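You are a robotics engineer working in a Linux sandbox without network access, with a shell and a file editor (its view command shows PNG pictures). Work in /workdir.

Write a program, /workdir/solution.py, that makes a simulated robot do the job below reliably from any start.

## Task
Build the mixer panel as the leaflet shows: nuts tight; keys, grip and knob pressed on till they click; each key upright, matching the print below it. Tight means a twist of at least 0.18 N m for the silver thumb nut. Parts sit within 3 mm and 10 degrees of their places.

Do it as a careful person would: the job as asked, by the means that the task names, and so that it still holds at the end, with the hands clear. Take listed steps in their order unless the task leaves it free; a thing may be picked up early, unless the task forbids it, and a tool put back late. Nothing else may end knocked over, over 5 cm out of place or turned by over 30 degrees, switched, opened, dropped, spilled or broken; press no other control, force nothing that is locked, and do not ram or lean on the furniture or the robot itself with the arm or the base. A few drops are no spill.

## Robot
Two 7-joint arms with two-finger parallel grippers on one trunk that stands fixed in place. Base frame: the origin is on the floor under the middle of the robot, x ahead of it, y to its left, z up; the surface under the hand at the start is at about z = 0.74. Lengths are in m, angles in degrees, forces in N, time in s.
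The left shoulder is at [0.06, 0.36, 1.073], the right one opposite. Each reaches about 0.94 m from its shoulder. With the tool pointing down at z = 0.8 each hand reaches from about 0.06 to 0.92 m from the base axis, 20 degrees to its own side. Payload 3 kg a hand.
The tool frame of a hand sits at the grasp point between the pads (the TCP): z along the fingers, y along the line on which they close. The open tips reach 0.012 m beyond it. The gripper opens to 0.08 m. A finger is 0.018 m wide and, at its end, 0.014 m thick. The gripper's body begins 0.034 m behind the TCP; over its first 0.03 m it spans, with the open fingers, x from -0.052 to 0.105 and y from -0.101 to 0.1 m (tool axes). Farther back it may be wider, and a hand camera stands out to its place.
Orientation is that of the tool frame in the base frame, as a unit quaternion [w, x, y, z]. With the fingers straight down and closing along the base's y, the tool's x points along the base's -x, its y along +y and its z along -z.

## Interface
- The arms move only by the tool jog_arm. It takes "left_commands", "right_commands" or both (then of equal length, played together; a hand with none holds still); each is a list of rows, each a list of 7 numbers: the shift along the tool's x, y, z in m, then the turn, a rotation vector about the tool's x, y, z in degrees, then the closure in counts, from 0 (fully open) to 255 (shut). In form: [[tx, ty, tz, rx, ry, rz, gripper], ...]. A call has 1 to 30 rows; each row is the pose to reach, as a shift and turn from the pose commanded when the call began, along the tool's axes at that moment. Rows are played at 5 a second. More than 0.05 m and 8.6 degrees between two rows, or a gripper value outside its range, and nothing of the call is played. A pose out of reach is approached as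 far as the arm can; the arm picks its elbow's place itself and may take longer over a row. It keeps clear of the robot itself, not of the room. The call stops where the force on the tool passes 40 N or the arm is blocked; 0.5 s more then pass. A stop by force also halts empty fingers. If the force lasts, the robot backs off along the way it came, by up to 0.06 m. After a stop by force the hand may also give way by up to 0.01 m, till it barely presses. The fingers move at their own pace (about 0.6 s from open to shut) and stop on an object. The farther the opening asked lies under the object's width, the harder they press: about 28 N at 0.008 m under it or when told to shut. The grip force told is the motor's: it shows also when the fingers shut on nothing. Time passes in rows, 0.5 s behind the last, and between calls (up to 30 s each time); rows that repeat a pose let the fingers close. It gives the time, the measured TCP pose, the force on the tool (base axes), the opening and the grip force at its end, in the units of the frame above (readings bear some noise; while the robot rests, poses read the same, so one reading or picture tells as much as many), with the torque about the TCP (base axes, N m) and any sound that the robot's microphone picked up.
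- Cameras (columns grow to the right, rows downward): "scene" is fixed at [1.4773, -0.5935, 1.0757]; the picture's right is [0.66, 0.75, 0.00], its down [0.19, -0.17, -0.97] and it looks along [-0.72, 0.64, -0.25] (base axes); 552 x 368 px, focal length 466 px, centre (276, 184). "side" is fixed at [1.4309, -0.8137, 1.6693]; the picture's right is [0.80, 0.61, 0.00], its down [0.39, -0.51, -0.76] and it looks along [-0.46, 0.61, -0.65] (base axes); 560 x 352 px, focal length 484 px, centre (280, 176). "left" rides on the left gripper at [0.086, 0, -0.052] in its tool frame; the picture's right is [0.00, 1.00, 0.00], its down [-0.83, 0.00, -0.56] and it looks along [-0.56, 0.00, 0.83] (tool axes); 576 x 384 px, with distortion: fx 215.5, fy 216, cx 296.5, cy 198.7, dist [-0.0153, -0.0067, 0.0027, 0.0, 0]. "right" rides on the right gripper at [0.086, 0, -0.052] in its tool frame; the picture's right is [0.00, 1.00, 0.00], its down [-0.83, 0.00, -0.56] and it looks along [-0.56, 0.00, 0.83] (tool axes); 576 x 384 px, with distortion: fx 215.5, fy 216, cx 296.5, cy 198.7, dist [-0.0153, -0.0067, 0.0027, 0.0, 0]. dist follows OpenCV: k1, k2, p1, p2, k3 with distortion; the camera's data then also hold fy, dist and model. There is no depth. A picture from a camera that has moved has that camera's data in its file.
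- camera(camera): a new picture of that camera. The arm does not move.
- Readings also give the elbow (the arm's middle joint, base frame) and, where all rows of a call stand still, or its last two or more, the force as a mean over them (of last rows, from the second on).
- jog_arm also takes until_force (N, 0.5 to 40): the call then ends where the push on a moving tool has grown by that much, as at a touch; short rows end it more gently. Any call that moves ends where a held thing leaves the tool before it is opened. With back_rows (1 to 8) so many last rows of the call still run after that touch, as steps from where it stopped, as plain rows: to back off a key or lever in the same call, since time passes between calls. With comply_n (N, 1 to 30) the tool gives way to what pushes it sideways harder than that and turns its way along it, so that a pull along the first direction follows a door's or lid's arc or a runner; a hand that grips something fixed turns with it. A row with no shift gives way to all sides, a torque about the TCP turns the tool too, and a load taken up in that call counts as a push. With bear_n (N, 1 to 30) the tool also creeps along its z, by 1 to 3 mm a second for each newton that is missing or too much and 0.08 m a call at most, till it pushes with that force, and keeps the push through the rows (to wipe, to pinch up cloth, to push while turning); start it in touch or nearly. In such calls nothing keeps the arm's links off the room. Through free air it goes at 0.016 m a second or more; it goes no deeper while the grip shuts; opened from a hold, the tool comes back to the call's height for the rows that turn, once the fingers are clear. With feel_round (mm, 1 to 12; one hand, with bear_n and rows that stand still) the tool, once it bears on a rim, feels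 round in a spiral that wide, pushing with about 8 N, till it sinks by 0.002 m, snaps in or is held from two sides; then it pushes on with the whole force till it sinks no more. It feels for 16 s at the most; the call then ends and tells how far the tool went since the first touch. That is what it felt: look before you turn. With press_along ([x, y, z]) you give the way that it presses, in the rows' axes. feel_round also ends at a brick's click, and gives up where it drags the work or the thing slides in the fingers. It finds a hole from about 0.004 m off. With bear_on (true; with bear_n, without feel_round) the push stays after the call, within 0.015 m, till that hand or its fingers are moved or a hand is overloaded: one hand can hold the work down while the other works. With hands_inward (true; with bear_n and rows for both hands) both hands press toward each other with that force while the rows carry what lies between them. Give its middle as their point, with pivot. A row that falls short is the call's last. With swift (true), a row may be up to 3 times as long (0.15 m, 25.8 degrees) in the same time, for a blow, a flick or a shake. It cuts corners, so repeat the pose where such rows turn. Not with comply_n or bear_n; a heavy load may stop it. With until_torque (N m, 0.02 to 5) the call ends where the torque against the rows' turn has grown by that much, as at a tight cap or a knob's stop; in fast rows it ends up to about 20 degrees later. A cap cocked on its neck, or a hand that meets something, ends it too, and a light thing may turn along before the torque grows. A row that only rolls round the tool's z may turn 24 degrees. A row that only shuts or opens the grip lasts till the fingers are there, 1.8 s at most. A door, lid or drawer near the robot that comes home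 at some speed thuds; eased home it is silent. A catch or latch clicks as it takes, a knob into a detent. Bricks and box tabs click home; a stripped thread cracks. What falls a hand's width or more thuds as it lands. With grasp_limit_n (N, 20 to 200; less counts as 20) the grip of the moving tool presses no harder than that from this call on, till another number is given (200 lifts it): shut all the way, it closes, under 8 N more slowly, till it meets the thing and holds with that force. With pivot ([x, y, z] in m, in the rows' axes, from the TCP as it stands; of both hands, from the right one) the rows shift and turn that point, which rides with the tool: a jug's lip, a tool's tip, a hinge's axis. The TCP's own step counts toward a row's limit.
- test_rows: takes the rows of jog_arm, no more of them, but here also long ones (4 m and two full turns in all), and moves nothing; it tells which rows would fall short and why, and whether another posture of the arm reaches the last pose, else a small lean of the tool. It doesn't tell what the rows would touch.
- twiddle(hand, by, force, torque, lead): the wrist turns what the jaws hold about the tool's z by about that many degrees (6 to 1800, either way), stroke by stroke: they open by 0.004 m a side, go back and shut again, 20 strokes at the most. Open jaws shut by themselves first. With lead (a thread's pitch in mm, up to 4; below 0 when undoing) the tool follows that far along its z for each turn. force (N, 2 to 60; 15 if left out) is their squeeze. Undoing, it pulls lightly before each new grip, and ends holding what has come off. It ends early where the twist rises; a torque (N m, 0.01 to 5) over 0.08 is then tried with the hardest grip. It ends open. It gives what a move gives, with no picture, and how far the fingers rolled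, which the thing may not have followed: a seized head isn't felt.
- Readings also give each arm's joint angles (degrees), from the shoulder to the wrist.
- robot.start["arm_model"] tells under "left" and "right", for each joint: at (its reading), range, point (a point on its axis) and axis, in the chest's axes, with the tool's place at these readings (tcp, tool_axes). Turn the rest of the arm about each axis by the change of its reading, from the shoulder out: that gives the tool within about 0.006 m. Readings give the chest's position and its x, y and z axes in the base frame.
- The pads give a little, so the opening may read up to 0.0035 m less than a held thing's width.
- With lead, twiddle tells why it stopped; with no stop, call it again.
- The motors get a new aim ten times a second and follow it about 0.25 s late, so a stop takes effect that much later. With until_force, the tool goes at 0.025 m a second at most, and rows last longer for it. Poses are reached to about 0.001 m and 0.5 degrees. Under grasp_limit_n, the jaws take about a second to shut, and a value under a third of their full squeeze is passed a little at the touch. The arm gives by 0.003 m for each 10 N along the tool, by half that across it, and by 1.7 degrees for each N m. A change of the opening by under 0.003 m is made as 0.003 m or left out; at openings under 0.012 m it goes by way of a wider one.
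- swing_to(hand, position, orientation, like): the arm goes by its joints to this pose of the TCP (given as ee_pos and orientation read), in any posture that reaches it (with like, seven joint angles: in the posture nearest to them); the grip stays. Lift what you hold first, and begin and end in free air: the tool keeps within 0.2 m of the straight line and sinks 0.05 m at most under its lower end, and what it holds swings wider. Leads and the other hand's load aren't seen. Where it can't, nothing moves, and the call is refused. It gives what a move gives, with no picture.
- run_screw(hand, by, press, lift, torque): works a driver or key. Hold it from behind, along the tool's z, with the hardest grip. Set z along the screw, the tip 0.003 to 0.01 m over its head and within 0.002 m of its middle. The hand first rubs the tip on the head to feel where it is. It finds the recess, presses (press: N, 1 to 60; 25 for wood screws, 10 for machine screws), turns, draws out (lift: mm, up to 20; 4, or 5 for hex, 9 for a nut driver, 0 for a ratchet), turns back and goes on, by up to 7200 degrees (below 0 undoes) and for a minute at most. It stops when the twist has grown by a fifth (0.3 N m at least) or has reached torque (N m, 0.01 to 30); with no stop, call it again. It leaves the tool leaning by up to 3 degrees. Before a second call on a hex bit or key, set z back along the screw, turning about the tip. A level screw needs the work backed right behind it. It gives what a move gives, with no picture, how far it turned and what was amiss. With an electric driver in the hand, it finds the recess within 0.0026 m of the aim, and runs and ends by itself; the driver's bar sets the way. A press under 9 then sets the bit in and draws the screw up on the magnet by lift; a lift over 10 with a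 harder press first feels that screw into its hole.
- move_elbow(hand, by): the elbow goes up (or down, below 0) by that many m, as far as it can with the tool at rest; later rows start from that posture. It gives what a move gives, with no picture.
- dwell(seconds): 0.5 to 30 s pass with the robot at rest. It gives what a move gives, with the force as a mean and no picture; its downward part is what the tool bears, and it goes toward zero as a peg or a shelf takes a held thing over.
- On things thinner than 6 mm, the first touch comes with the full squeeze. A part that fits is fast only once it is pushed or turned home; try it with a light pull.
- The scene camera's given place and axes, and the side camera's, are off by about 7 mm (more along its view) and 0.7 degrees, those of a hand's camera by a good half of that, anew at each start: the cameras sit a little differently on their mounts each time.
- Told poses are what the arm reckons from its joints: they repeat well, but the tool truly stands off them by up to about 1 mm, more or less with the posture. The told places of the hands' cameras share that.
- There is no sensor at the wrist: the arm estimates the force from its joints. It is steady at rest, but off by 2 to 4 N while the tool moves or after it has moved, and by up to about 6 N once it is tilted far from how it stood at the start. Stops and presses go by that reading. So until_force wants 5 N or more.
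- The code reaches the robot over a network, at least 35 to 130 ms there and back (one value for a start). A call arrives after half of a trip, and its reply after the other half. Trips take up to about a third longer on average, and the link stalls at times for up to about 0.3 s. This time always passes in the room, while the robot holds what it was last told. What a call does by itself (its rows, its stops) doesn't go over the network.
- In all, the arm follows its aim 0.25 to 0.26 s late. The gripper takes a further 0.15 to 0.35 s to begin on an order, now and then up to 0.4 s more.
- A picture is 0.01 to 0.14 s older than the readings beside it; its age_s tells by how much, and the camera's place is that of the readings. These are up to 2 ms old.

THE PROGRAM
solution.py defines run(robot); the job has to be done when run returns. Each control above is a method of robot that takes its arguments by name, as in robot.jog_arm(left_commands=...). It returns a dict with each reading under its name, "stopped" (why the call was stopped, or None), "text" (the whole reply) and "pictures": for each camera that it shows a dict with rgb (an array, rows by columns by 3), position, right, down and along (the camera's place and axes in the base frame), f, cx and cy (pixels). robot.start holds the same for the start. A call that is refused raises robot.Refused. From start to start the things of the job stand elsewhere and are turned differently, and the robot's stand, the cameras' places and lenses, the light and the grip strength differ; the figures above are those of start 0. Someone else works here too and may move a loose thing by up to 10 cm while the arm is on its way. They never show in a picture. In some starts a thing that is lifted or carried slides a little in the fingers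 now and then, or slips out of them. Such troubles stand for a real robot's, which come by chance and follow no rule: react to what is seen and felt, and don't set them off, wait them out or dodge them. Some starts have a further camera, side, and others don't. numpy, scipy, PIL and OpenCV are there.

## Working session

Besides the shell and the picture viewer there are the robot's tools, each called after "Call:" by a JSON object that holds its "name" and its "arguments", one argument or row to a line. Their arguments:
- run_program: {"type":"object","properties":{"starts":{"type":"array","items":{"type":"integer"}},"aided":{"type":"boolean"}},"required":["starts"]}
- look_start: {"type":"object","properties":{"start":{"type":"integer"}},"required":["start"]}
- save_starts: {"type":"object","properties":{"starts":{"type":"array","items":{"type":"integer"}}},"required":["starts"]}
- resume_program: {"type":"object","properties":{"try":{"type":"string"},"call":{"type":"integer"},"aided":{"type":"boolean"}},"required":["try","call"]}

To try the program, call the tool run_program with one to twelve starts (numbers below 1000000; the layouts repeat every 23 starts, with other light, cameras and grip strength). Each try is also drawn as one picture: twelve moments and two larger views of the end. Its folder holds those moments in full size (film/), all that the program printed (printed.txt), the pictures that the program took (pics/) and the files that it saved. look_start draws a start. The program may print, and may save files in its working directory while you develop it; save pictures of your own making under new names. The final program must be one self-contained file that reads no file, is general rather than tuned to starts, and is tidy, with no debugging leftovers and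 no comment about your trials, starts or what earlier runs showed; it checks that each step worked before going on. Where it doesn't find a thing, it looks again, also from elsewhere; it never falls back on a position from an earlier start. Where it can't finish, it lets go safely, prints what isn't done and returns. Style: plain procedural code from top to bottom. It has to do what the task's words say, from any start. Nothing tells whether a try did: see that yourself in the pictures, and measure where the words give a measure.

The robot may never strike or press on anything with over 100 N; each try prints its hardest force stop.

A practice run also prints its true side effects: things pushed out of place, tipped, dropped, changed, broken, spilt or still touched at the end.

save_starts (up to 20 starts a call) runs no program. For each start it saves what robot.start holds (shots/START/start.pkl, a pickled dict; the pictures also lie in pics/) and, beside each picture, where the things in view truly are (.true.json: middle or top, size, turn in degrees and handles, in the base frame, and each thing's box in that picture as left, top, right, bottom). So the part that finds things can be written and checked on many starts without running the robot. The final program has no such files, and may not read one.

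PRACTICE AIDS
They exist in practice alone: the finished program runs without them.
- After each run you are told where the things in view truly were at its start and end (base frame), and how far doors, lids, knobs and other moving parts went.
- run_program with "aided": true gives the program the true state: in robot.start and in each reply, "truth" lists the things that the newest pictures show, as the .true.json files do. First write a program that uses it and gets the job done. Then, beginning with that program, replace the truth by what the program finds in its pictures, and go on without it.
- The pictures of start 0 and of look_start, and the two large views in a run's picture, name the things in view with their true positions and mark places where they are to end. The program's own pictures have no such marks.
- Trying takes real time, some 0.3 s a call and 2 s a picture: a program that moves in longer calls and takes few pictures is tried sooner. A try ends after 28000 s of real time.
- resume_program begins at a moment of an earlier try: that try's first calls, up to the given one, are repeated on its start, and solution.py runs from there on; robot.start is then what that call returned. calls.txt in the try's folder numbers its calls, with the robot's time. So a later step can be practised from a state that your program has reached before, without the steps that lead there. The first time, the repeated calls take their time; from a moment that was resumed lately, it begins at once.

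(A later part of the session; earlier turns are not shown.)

View /workdir/runs/029_start81/film.png

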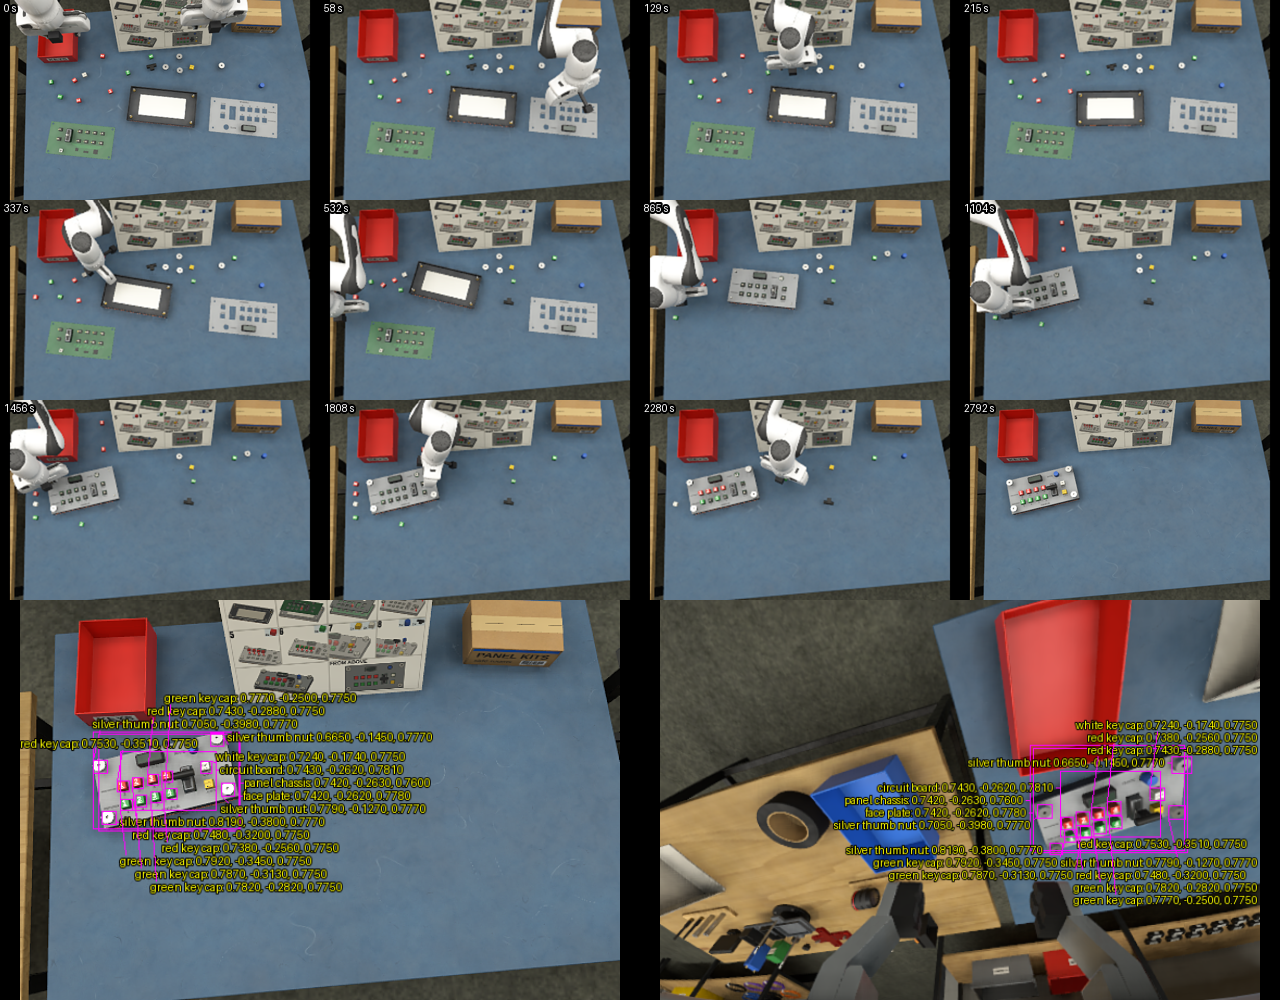

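```bash
cd /workdir && cat src/m_small.py && cat src/n_run.py && wc -l src/*.py solution.py
```

```text
# ---------------------------------------------------------------- fitting the small parts

# Above the table: the top of the peg that a part goes on, and the part's underside when it is home.
PEG_TOP = {**dict.fromkeys(KEYS, 0.0375), "nut": STUD_TOP, "knob": 0.0425, "grip": 0.0645}
HOME = {**dict.fromkeys(KEYS, 0.028), "nut": 0.029, "knob": 0.0295, "grip": 0.054}
NUT_TORQUE, THREAD_PITCH = 0.25, 1.0
ARM_GIVE = 0.0003   # for each newton along the tool


def next_part(kind):
    """The loose part of this kind that lies nearest to the panel, seen from close by."""
    def nearest():
        for part in sorted(loose_parts(), key=lambda part: (part["kind"] != kind, np.linalg.norm(place_of(part) - panel()[:3, 3]))):
            if kind in LOOKALIKES.get(part["kind"], (part["kind"],)) and confirm(part) and part["kind"] == kind:
                return part
        return None
    part = nearest()
    if part is None:
        search()
        part = nearest()
    for view in closer_looks(world.get("lost at", panel()[:3, 3])) if part is None else ():
        list_small([view], anew=False)
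        part = nearest()
        if part is not None:
            break
    if part is None:
        raise Trouble(f"no {kind} part is in sight")
    if kind != "grip":
        set_upright(part)
    return part


def stand_up(part, zone, prices, then=None):
    """Roll a part a step toward standing on its foot, or else lay it where that can be done."""
    kind = part["kind"]
    roll = ROLLS[kind][roll_of(part["pose"])]

    def can_be_rolled(pose):
        return plan_carry(part, pose, [resting(kind, *middle_of(kind, pose)[:2], yaw, roll) for yaw in range(0, 360, 30)])
    return then and set_aside(part, zone, prices, then, roll) or set_aside(part, zone, prices, None, roll) \
        or set_aside(part, zone, prices, can_be_rolled) or set_aside(part, zone, prices)


def set_upright(part):
    """Right a small part that has fallen over."""
    zone = boxes_of([footprint_row("chassis", panel(), 0.012)])
    for _ in range(10):
        if not confirm(part):
            raise Moved(f"a {part['kind']} part is not where it was")
        if is_upright(part["pose"]):
            return
        if not (stand_up(part, zone, prices_near(place_of(part))) or make_room_round(part, zone)):
            break
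    raise NoWay(f"a {part['kind']} part can't be set upright")


def clear_common_ground(part, zone):
    """Move other parts off the best place for passing one over. Tells whether there were any."""
    spots = common_ground()
    if not len(spots):
        return False
    merits = np.minimum(distances(spots, zone).min(1) - 0.025, np.minimum(*(cell_values(work_margin(hand), spots) for hand in HANDS)))
    place = boxes_of([box_row(flat_pose(*spots[np.argmax(merits)][:2], 0), (0, 0, 0.025, 0.025, 0.02), 0)])
    others = [other for other in in_the_way(place) if other is not part]
    return any(not confirm(other) or set_aside(other, boxes_of(zone, place), prices_near(place_of(other))) for other in others)


def plan_small(part, target):
    """A plan to carry a small part to its place; it is stood up, turned or passed over first where it has to be."""
    kind, zone = part["kind"], boxes_of([footprint_row("chassis", panel(), 0.012)])
    for _ in range(7):
        if not confirm(part):
            raise Moved(f"the {part['name']} is not where it was")
        putting = workable(part, ways_to_hold(kind, target, True), "target", twins(kind, target))
        if not putting:
            nearby = boxes_of([box_row(target, (0, 0, 0.07, 0.07, 0), 0)])
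            if not in_the_way(nearby):
                break
            clear_out(nearby, zone)
            continue
        upright, place = is_upright(part["pose"]), place_of(part)
        plan = best_way(part, putting, "source", twins(kind, part["pose"])) if upright else None
        if plan is not None and plan["cost"] < putting[0]["cost"] + 4:
            return plan
        first, last = min(HANDS, key=lambda hand: stretch(hand, place)), putting[0]["hand"]

        def then(pose):
            after = best_way(part, putting, "source", twins(kind, flat_pose(*pose[:2, 3], yaw_of(pose))))
            return after is not None and (plan is None or after["cost"] < plan["cost"] - 1)
        if upright and set_aside(part, zone, prices_near(place, (first, last)), then):
            continue
        if plan is not None:
            return plan
        if not (upright and first != last and clear_common_ground(part, zone)
                or (set_aside(part, zone, prices_near(place, (first,))) if upright else stand_up(part, zone, prices_near(place, (first,)), then))
                or make_room_round(part, zone)):
            break
    raise NoWay(f"no hand can bring the {part['name']} to its place")


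def bring_over(part, place):
    """Take a small part and hold it right over its peg. Gives the tool's pose for when the part is home."""
    kind = part["kind"]
    plan = plan_small(part, seat(*place, HOME[kind]))
    hand, relative, hover = plan["hand"], inverse(panel()) @ plan["target"], PEG_TOP[kind] - HOME[kind] + 0.006
    if kind == "nut":
        inspect_panel([hand], plan["target"] @ plan["hold"])
    take(part, plan)
    travel(hand, raised(panel() @ relative @ plan["hold"], hover))
    if kind != "nut":
        measure_panel(look(hand))
    tool = panel() @ relative @ inverse(part["in_hand"])
    if gap(tcp(hand), raised(tool, hover))[0] > 0.005:
        travel(hand, raised(tool, hover))
    slide(hand, raised(tool, hover))
    settle(hand, raised(tool, hover))
    check_held(part)
    return tool


def press_on(kind):
    """Put a key, the knob or the grip on its peg and press it till it clicks.

    One that doesn't may rest on the rim of its window: it is eased, shifted a little and pressed again.
    """
    bring_chassis()
    part = next_part(kind)
    tool = bring_over(part, PLACES[part["name"]])
    hand, clicks = part["held"], robot_state["clicks"]
    lower(hand, tool, 0.004)
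    for force, width, way in ((28, 3, 180), (28, 3, 90), (30, 5, -75), (30, 5, -20), (30, 5, 110), (30, 5, 180)):
        if robot_state["clicks"] == clicks:
            check_held(part)
            bear_down(hand, force, width if tcp(hand)[2, 3] - tool[2, 3] > 0.003 else None)
        if robot_state["clicks"] == clicks:
            relief = ARM_GIVE * max(0.0, reading(hand, "wrist_force")[2]) * UP
            slide(hand, shifted(tcp(hand), relief + 0.0018 * heading(bearing(hand, tool[:3, 3]) + way)), 0.003)
            robot_state[hand]["aim"] = tcp(hand)
    if robot_state["clicks"] == clicks:
        raise Trouble(f"the {part['name']} does not click")
    let_go(part)
    part.update(fitted=True, pose=tool @ part["in_hand"])


def put_nut_on(stud):
    """Slip a nut over a stud, down to the thread."""
    nut = next_part("nut")
    tool = bring_over(nut, stud)
    hand = nut["held"]
    if lower(hand, tool, 0.0) > 0.0095 and is_held(nut):
        bear_down(hand, 8, 3)
    check_held(nut)
    above = tcp(hand)[2, 3] - tool[2, 3]
    if above > 0.0095:
        raise Trouble("the nut does not go over its stud")
    let_go(nut)
    nut.update(fitted=True, pose=seat(*stud, HOME["nut"] + above))


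def screw_on(stud):
    """Put a nut on a stud and turn it tight."""
    bring_chassis()
    if nut_on(stud) is None:
        put_nut_on(stud)
    nut, opening = nut_on(stud), 2 * NUT_RADIUS + 0.012
    boxes, choices = obstacles(nut), []
    for hand, yaw in itertools.product(HANDS, range(0, 360, 20)):
        tools = [tool_pose(apply(nut["pose"], [0, 0, 0.019]), yaw + swing) for swing in range(-120, 121, 30)]
        if posture(hand, tools[4]):
            room = min(clearance(hand, raised(tool, -0.006), opening, boxes) for tool in tools if posture(hand, raised(tool, -0.006)))
            choices.append((posture(hand, tools[4])["strain"] + effort(hand, tools[4]) / 3 - 1000 * min(room, 0.002), hand, tools[4]))
    if not choices:
        raise NoWay("no hand can turn the nut")
    _, hand, tool = min(choices, key=lambda choice: choice[0])
    travel(hand, raised(tool, 0.025), opening)
    if slide(hand, tool, 0.005, until_force=14)["stopped"]:
        raise Moved("something is in the way at the nut")
    settle(hand, tool)
    wrist, rolled, lowest = reading(hand, "joint angles")[6], 0.0, TABLE + HOME["nut"] + 0.019
    for _ in range(5):
        reply = note(robot_state["robot"].twiddle(hand=hand, by=1080, force=15, torque=NUT_TORQUE, lead=THREAD_PITCH))
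        robot_state[hand]["aim"], rolled = tcp(hand), rolled + abs(reply.get("fingers rolled", 0.0))
        height = max(lowest, tool[2, 3] - rolled * THREAD_PITCH / 360000)
        if reply["stopped"]:
            break
        if abs(height - tcp(hand)[2, 3]) > 0.0015:
            slide(hand, raised(tcp(hand), height - tcp(hand)[2, 3]), jaws=opening)
    nut["pose"] = raised(nut["pose"], height - tool[2, 3])
    slide(hand, raised(tcp(hand), 0.04), 0.012, opening)
    unwind(hand, wrist)
    if "torque" not in str(reply["stopped"]):
        nut.update(fitted="nothing" not in str(reply["stopped"]), exact=False)
        raise Moved("the nut does not come tight")
    nut["tight"] = True


# ---------------------------------------------------------------- getting over trouble

def free_hand(hand):
    """Put back what the hand still holds, and lift it clear."""
    arm = robot_state[hand]
    arm["aim"] = tcp(hand)
    part = next((part for part in world["parts"] if part.get("held") == hand), None)
    if part is not None and is_held(part):
        if arm["aim"][2, 3] < TABLE + 0.09:
            slide(hand, raised(arm["aim"], 0.03), 0.005)
        try:
            put_down(part, part["pose"])
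        except Trouble:
            if is_held(part):
                raise
    if part is not None:
        if part["held"]:
            world.update({"lost at": tcp(hand)[:3, 3], "outdated": True, "check panel": part["kind"] in PIECES})
        part.update(held=None, exact=False)
        arm["load"] = None
    if arm["aim"][2, 3] < TABLE + 0.07:
        slide(hand, raised(arm["aim"], 0.04), 0.01)


def stray_on_panel(kept):
    """Where something lies on the panel that its last picture doesn't show; None if there is nothing."""
    view, layer = look_from(kept["view"]["hand"], kept["tool"]), top_layer()
    level = layer["pose"][2, 3] + (0.006 if layer["kind"] == "chassis" else 0.002)
    rows, columns = np.indices(view["free"].shape)
    points = on_plane(view, np.dstack([columns, rows]), level).reshape(*rows.shape, 3)
    before = project(kept["view"], apply(kept["panel"] @ inverse(panel()), points))
    change = np.log((view["smooth"] + 15) / (lookup(kept["view"]["smooth"], before) + 15))
    half = np.array(HALF_SIZE["chassis"])
    inside = silhouette(view, apply(layer["pose"], corners((*-half, 0), (*half, 0.02)))) \
        & (view["free"] * lookup(kept["view"]["free"], before) > 0.99)
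    change = np.abs(cv2.GaussianBlur(change - np.median(change[inside], 0), (0, 0), 1)).max(-1)
    labels, count = ndimage.label(ndimage.binary_closing((change > 0.15) & inside, iterations=3))
    if count:
        patch = ndimage.binary_fill_holes(labels == 1 + np.argmax(np.bincount(labels.ravel())[1:]))
        ground = on_plane(view, np.c_[columns[patch], rows[patch]], level + 0.009)[:, :2].astype(np.float32)
        (x, y), sides, _ = cv2.minAreaRect(1000 * ground)
        if 11 < min(sides) and max(sides) < 60 and within(*apply(inverse(panel()), [x / 1000, y / 1000, 0])[:2], (0, 0, *half)):
            return flat_pose(x / 1000, y / 1000, 0, level)
    return None


def clear_panel():
    """Put a small part that has fallen on the panel on the table."""
    strike_off([part for part in world["parts"] if part["kind"] == "stray"])
    pose = stray_on_panel(panel_picture()) if panel_picture() else None
    if pose is not None:
        stray = {"name": "fallen part", "kind": "stray", "pose": pose, "exact": True, "fitted": False}
        world["parts"].append(stray)
        if not set_aside(stray, boxes_of([footprint_row("chassis", panel(), 0.012)]), prices_near(place_of(stray))):
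            raise NoWay("a fallen part can't be taken off the panel")
        strike_off([stray])
    world["check panel"] = False


def attempt(step, *arguments):
    """Do a step; after trouble, free the hands, look where things are and try again."""
    world.update({"fixture margin": 0.005, "shunned": []})
    troubles = []
    while len(troubles) < 24 and not (troubles and troubles.count(troubles[-1]) >= 6):
        try:
            if world.get("check panel"):
                clear_panel()
            if world.get("outdated"):
                search()
            return step(*arguments)
        except Trouble as trouble:
            print(trouble)
            troubles.append(str(trouble))
            world["outdated"] = world.get("outdated") or isinstance(trouble, Moved) or len(troubles) % 2 == 0
            if isinstance(trouble, NoWay):
                world.update({"fixture margin": max(-0.004, world["fixture margin"] - 0.003), "margins": {}})
            for hand in HANDS:
                free_hand(hand)
    raise Trouble("giving up")


# ---------------------------------------------------------------- the job

def place_chassis():
    chassis = part_named("chassis")
    inspect_panel()
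    if not world.get("front known"):
        find_front(chassis)
    bring_chassis()


def run(robot):
    steps = [("calibrating the cameras", survey), ("placing the chassis", place_chassis)]
    steps += [(f"fitting the {name}", fit_flat, name) for name in ("board", "plate")]
    steps += [(f"tightening nut {number}", screw_on, stud) for number, stud in enumerate(STUDS, 1)]
    steps += [(f"pressing on a {kind} part", press_on, kind) for kind in COUNTS if kind != "nut" for _ in range(COUNTS[kind])]
    connect(robot)
    try:
        while steps:
            attempt(*steps[0][1:])
            steps.pop(0)
    except (Trouble, robot.Refused) as trouble:
        print(f"{trouble}. Not done: {', '.join(step[0] for step in steps)}.")
    for hand in HANDS:
        try:
            free_hand(hand)
            travel(hand, resting_pose(hand), make_room=False)
        except (Trouble, robot.Refused) as trouble:
            print(trouble)
   103 src/a_head.py
   111 src/b_camera.py
   267 src/c_large.py
   216 src/d_small.py
   125 src/e_room.py
   174 src/f_arm.py
   185 src/g_robot.py
   192 src/h_survey.py
   194 src/i_inspect.py
   205 src/j_carry.py
   480 src/k_shift.py
    55 src/l_fit.py
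   196 src/m_small.py
   111 src/n_run.py
    77 src/z_dev.py
  2614 solution.py
  5305 total
```

```bash
cd /workdir && awk 'length>132 {print FILENAME": "FNR": "length}' src/[a-y]_*.py && tail -30 runs/029_start74/printed.txt
```

```text
src/f_arm.py: 72: 134
src/g_robot.py: 89: 138
src/j_carry.py: 51: 133
src/j_carry.py: 134: 135
src/k_shift.py: 127: 134
src/k_shift.py: 185: 134
src/m_small.py: 64: 134
src/m_small.py: 97: 145
src/m_small.py: 172: 134
src/m_small.py: 173: 134
the left hand was stopped on its way: stopped in row 8 (left hand): the held thing left the tool; the commanded pose is now the measured one
Traceback (most recent call last):
  File "solution.py", line 2605, in run
    attempt(*steps[0][1:])
    ~~~~~~~^^^^^^^^^^^^^^^
  File "solution.py", line 2575, in attempt
    return step(*arguments)
  File "solution.py", line 2479, in screw_on
    room = min(clearance(hand, raised(tool, -0.006), opening, boxes) for tool in tools if posture(hand, raised(tool, -0.006)))
ValueError: min() iterable argument is empty
```

```bash
cd /workdir && cat src/a_head.py src/f_arm.py
```

```text
"""Builds the mixer panel: board, face plate, thumb nuts, keys, knob and fader grip.

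Lengths are in m and angles in degrees. A pose is a 4 x 4 matrix in the base frame. The frame of a part
has its origin under the part's middle, x along its length and y toward its back.
"""
import itertools

import cv2
import numpy as np
from scipy import ndimage
from scipy.optimize import least_squares
from scipy.spatial import KDTree
from scipy.spatial.transform import Rotation

TABLE = 0.74
HANDS = ("left", "right")

robot_state = {}    # the link, the latest readings, and per hand: its aim, its jaws and its camera's correction
world = {}          # what has been seen: the table, the fixtures, the large parts and the small parts


class Trouble(Exception):
    """A step did not go as it should."""


class NoWay(Trouble):
    """No way was found that keeps well clear of the fixtures."""


class Moved(Trouble):
    """Something is not where it was."""


# ---------------------------------------------------------------- poses

def pose_of(position, rotation=np.eye(3)):
    pose = np.eye(4)
    pose[:3, :3], pose[:3, 3] = rotation, position
    return pose


def turn(axis, degrees):
    c, s = np.cos(np.radians(degrees)), np.sin(np.radians(degrees))
    return np.array({"x": [[1, 0, 0], [0, c, -s], [0, s, c]], "y": [[c, 0, s], [0, 1, 0], [-s, 0, c]],
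                     "z": [[c, -s, 0], [s, c, 0], [0, 0, 1]]}[axis], float)


def flat_pose(x, y, yaw, z=TABLE):
    return pose_of([x, y, z], turn("z", yaw))


def tool_pose(position, yaw, pitch=0.0):
    """Fingers down, the camera looking ahead along yaw. A positive pitch lifts the camera's side."""
    return pose_of(position, turn("z", yaw) @ np.diag([-1.0, 1.0, -1.0]) @ turn("y", pitch))


def apply(pose, points):
    return np.asarray(points, float) @ pose[:3, :3].T + pose[:3, 3]


def inverse(pose):
    return np.linalg.inv(pose)


def shifted(pose, shift):
    return pose_of(pose[:3, 3] + shift, pose[:3, :3])


def raised(pose, height):
    return shifted(pose, [0, 0, height])


def nudged(pose, step):
    """The pose after a shift and a turn (a rotation vector, in radians) in its own axes."""
    return pose @ pose_of(step[:3], cv2.Rodrigues(np.array(step[3:6], float))[0])


def wrap(degrees, period=360.0):
    return (degrees + period / 2) % period - period / 2


def yaw_of(pose):
    return float(np.degrees(np.arctan2(-pose[0, 1], pose[1, 1])))


def tilt_of(pose):
    return float(np.degrees(np.arccos(min(1.0, abs(pose[2, 2])))))


def gap(first, second):
    """Distance and angle between two poses."""
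    cosine = (np.trace(first[:3, :3].T @ second[:3, :3]) - 1) / 2
    return float(np.linalg.norm(first[:3, 3] - second[:3, 3])), float(np.degrees(np.arccos(np.clip(cosine, -1, 1))))


def unit(vector):
    return vector / (np.linalg.norm(vector, axis=-1, keepdims=True) + 1e-12)


def heading(degrees):
    return np.array([np.cos(np.radians(degrees)), np.sin(np.radians(degrees)), 0.0])




# ---------------------------------------------------------------- what an arm can do

SIDE = {"left": 1.0, "right": -1.0}
SHOULDER = np.array([0.06, 0.36, 1.073])
UPPER_ARM, FOREARM, ELBOW_STEP, WRIST_STEP, HAND_LENGTH = 0.316, 0.384, 0.0825, 0.088, 0.2104
UP = np.array([0.0, 0.0, 1.0])
LONGEST, LIMB_RADIUS = 0.7145, 0.062
SIXTHS = np.linspace(0, 1, 6)[:, None]
ROLL_RANGE = (-202.0, 105.0)


def cross(a, b):
    return np.array([a[1] * b[2] - a[2] * b[1], a[2] * b[0] - a[0] * b[2], a[0] * b[1] - a[1] * b[0]])


def shoulder_of(hand):
    return SHOULDER * [1, SIDE[hand], 1]


def stretch(hand, points):
    """The level distance of places from the shoulder."""
    return np.linalg.norm(np.asarray(points)[..., :2] - shoulder_of(hand)[:2], axis=-1)


def bearing(hand, place):
    """The direction from the shoulder to a place."""
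    offset = place[:2] - shoulder_of(hand)[:2]
    return float(np.degrees(np.arctan2(offset[1], offset[0])))


def posture(hand, pose):
    """The arm, elbow up, with the tool at this pose; None if it can't. Strain grows toward its limits.

    Where the fingers lean out of the arm's plane, the forearm twists; with a straight wrist the elbow swings aside.
    The limbs are the middles of balls that make up the wrist, the forearm with its inner bulge, and the elbow. They
    count as thicker where the wrist is bent back or much twisted, as the arm may then stand otherwise.
    """
    shoulder, fingers = shoulder_of(hand), pose[:3, 2]
    hub = pose[:3, 3] - HAND_LENGTH * fingers
    upper, fore = np.hypot(UPPER_ARM, ELBOW_STEP), np.hypot(FOREARM, ELBOW_STEP)
    plain_link = unit(cross(fingers, cross(UP, hub - shoulder)))
    plain_hinge, twist = cross(plain_link, fingers), 0.0
    for _ in range(4):
        hinge, link = (np.array([[np.cos(twist), np.sin(twist)], [-np.sin(twist), np.cos(twist)]]) @ [plain_hinge, plain_link])
        wrist = hub - WRIST_STEP * link
        span = float(np.linalg.norm(wrist - shoulder))
        if not 0.25 < span < LONGEST + 0.04:
            return None
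        line = (wrist - shoulder) / span
        normal = unit(cross(UP, line))
        above = cross(line, normal)
        bend = np.arccos(min(0.996, (fore ** 2 + span ** 2 - upper ** 2) / (2 * fore * span)))
        lean = bend + np.arctan2(ELBOW_STEP, FOREARM)
        forearm = np.cos(lean) * line - np.sin(lean) * above
        slope, ease = forearm @ link + 0.11, (0.12 * np.sin(lean) / np.sin(bend)) ** 2
        step = np.clip((forearm @ hinge * slope + ease * twist) / (slope ** 2 + ease), -0.6, 0.6)
        if abs(step) < 0.01:
            break
        twist -= step
    swing = forearm @ hinge / (np.sin(lean) * max(0.3, normal @ hinge))
    if span > LONGEST or abs(swing) > 0.75:
        return None
    above, normal = np.array([[np.sqrt(1 - swing ** 2), swing], [-swing, np.sqrt(1 - swing ** 2)]]) @ [above, normal]
    forearm, elbow = (np.cos(lean) * line - np.sin(lean) * above, wrist - fore * (np.cos(bend) * line - np.sin(bend) * above))
    twist = SIDE[hand] * np.degrees(np.arctan2(cross(hinge, normal) @ forearm, hinge @ normal))
    flex = np.degrees(np.arctan2(forearm @ link, forearm @ fingers))
    roll = wrap(SIDE[hand] * np.degrees(np.arctan2(-link @ pose[:3, 1], -link @ pose[:3, 0])) + 45) - 45
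    if abs(twist) > 70 or not -22 < flex < 165 or not ROLL_RANGE[0] < roll < ROLL_RANGE[1]:
        return None
    strain = (max(0.0, span - 0.66) / 0.04) ** 2 + (max(0.0, abs(roll + 45) - 110) / 35) ** 2 + (twist / 50) ** 2 + (swing / 0.4) ** 2
    housing = elbow - 0.005 * above - 0.003 * line
    limbs = np.vstack([hub + 0.075 * SIXTHS * fingers, wrist - FOREARM * SIXTHS * forearm, wrist + 0.025 * SIDE[hand] * hinge,
                       wrist - 0.2 * SIXTHS * forearm - (0.076 - 0.04 * SIXTHS ** 2) * SIDE[hand] * hinge,
                       housing + 0.035 * normal, housing - 0.035 * normal, 0.3 * shoulder + 0.7 * elbow + 0.03 * UP])
    doubt = 0.0012 * max(0.0, abs(twist) - 15) + 0.002 * max(0.0, -8 - flex)
    return {"elbow": elbow, "limbs": limbs, "radius": LIMB_RADIUS + doubt, "roll": roll, "strain": strain,
            "wrist": [twist, flex, roll], "turn": -SIDE[hand] * bearing(hand, wrist)}


def lattice(low, high, step):
    """Points all over the faces of a box."""
    axes = [np.linspace(a, b, max(2, int(np.ceil((b - a) / step)) + 1)) for a, b in zip(low, high)]
    points = np.stack(np.meshgrid(*axes), -1).reshape(-1, 3)
    return points[((points == low) | (points == high)).any(1)]


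FINGER = np.vstack([lattice((-0.009, 0.0, -0.008), (0.009, 0.014, 0.012), 0.007),
                    lattice((-0.01, 0.005, -0.022), (0.01, 0.021, -0.016), 0.01),
                    lattice((-0.011, 0.003, -0.034), (0.011, 0.028, -0.028), 0.013)])
PALM = np.vstack([lattice((-0.032, -0.101, -0.1), (0.032, 0.101, -0.035), 0.022),
                  lattice((-0.052, -0.045, -0.085), (-0.034, 0.045, -0.044), 0.015),
                  lattice((0.045, -0.035, -0.075), (0.105, 0.035, -0.036), 0.018)])


def fingers_at(opening):
    finger = FINGER + [0, opening / 2, 0]
    return np.vstack([finger, finger * [1, -1, 1]])


def clearance(hand, pose, opening, boxes, load=None, sway=0.0):
    """How far hand, arm and load stay from the table and the boxes, 0.05 at the most; -1 out of reach."""
    arm = posture(hand, pose)
    if arm is None:
        return -1.0
    groups = [apply(pose, fingers_at(opening)), apply(pose, PALM)]
    least = min(group[:, 2].min() - TABLE for group in groups)
    if load is not None:
        groups.append(apply(pose, load))
    least = min(least, arm["limbs"][:, 2].min() - TABLE - LIMB_RADIUS, least_distance(arm["limbs"], boxes, arm["radius"] + sway))
    return min([least] + [least_distance(group, boxes) for group in groups])


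def unwound(hand, pose):
    """The tool's yaw, counted through the turns that the wrist allows."""
    direction = bearing(hand, pose[:3, 3] - 0.1 * pose[:3, 2])
    return direction + SIDE[hand] * (wrap(SIDE[hand] * (yaw_of(pose) - direction) + 45) - 45)


def between(hand, first, second):
    """Poses from one to the other, a row apart."""
    swing = unwound(hand, second) - unwound(hand, first)
    rest = cv2.Rodrigues(first[:3, :3].T @ turn("z", -swing) @ second[:3, :3])[0]
    shift = second[:3, 3] - first[:3, 3]
    count = int(max(np.linalg.norm(shift) / 0.036, np.hypot(swing, np.degrees(np.linalg.norm(rest))) / 8.2)) + 1
    return [pose_of(first[:3, 3] + share * shift, turn("z", share * swing) @ first[:3, :3] @ cv2.Rodrigues(share * rest)[0])
            for share in np.arange(1, count + 1) / count]


def route(hand, start, goal, opening, boxes, load=None):
    """A clear way for the tool, as poses a row apart; None if there is none.

    The elbow sways while the tool turns, so a way is preferred that does its turning with room to spare.
    """
    ends = [(pose, clearance(hand, pose, opening, boxes, load)) for pose in (start, goal)]
    verdicts = {}

    def passable(first, second, sway):
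        sway *= abs(unwound(hand, first) - unwound(hand, second)) > 40
        key = first.tobytes(), second.tobytes(), sway
        if key not in verdicts:
            leg = between(hand, first, second)
            samples = [pose for before, after in zip([first] + leg, leg)
                       for pose in (after, pose_of((before + after)[:3, 3] / 2, after[:3, :3]))]
            verdicts[key] = all(clearance(hand, pose, opening, boxes, load, sway) >= least_room(pose)
                                for pose in samples[len(leg)::3] + samples)
        return verdicts[key]

    def least_room(pose):
        """Close to a tight end and right above it, the way may be as tight as that end."""
        return min([0.013] + [room - 0.002 + 0.12 * np.linalg.norm((pose - end)[:2, 3]) + 0.0001 * gap(pose, end)[1]
                              for end, room in ends if room > -1 or gap(pose, end)[0] < 0.04])

    def exits(end):
        inward = unit((shoulder_of(hand) - end[:3, 3]) * [1, 1, 0])
        ways = [[end]]
        for rise in (0.0, 0.025, 0.05, 0.09, 0.15, 0.24, 0.34):
            if end[2, 3] + rise < 1.2:
                first = [end] + [raised(end, min(rise, 0.05))] * bool(rise and end[2, 3] < TABLE + 0.12)
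                ways += [first + [shifted(end, rise * UP + back * inward)] for back in (0.0, 0.06, 0.14, -0.09)
                         if rise or back > 0]
                if rise in (0.05, 0.15, 0.34) and tilt_of(end) > 8:
                    ways += [first + [tool_pose(end[:3, 3] + rise * UP + back * inward, yaw_of(end))] for back in (0.0, 0.14)]
        return [way for way in ways if len(way) == 1 or posture(hand, way[-1])]

    def length(stops):
        return sum(np.linalg.norm((a - b)[:3, 3]) + 0.01 for a, b in zip(stops, stops[1:]))
    ways = sorted((out + back[::-1] for out, back in itertools.product(exits(start), exits(goal))), key=length)
    for sway, stops in itertools.product((0.02, 0.0), ways):
        legs = [leg for leg in zip(stops, stops[1:]) if not np.allclose(*leg, atol=1e-5)]
        if all(passable(*leg, sway) for leg in sorted(legs, key=lambda leg: gap(*leg)[0] + gap(*leg)[1])):
            return [pose for leg in legs for pose in between(hand, *leg) + [leg[1]]]
    return None
```

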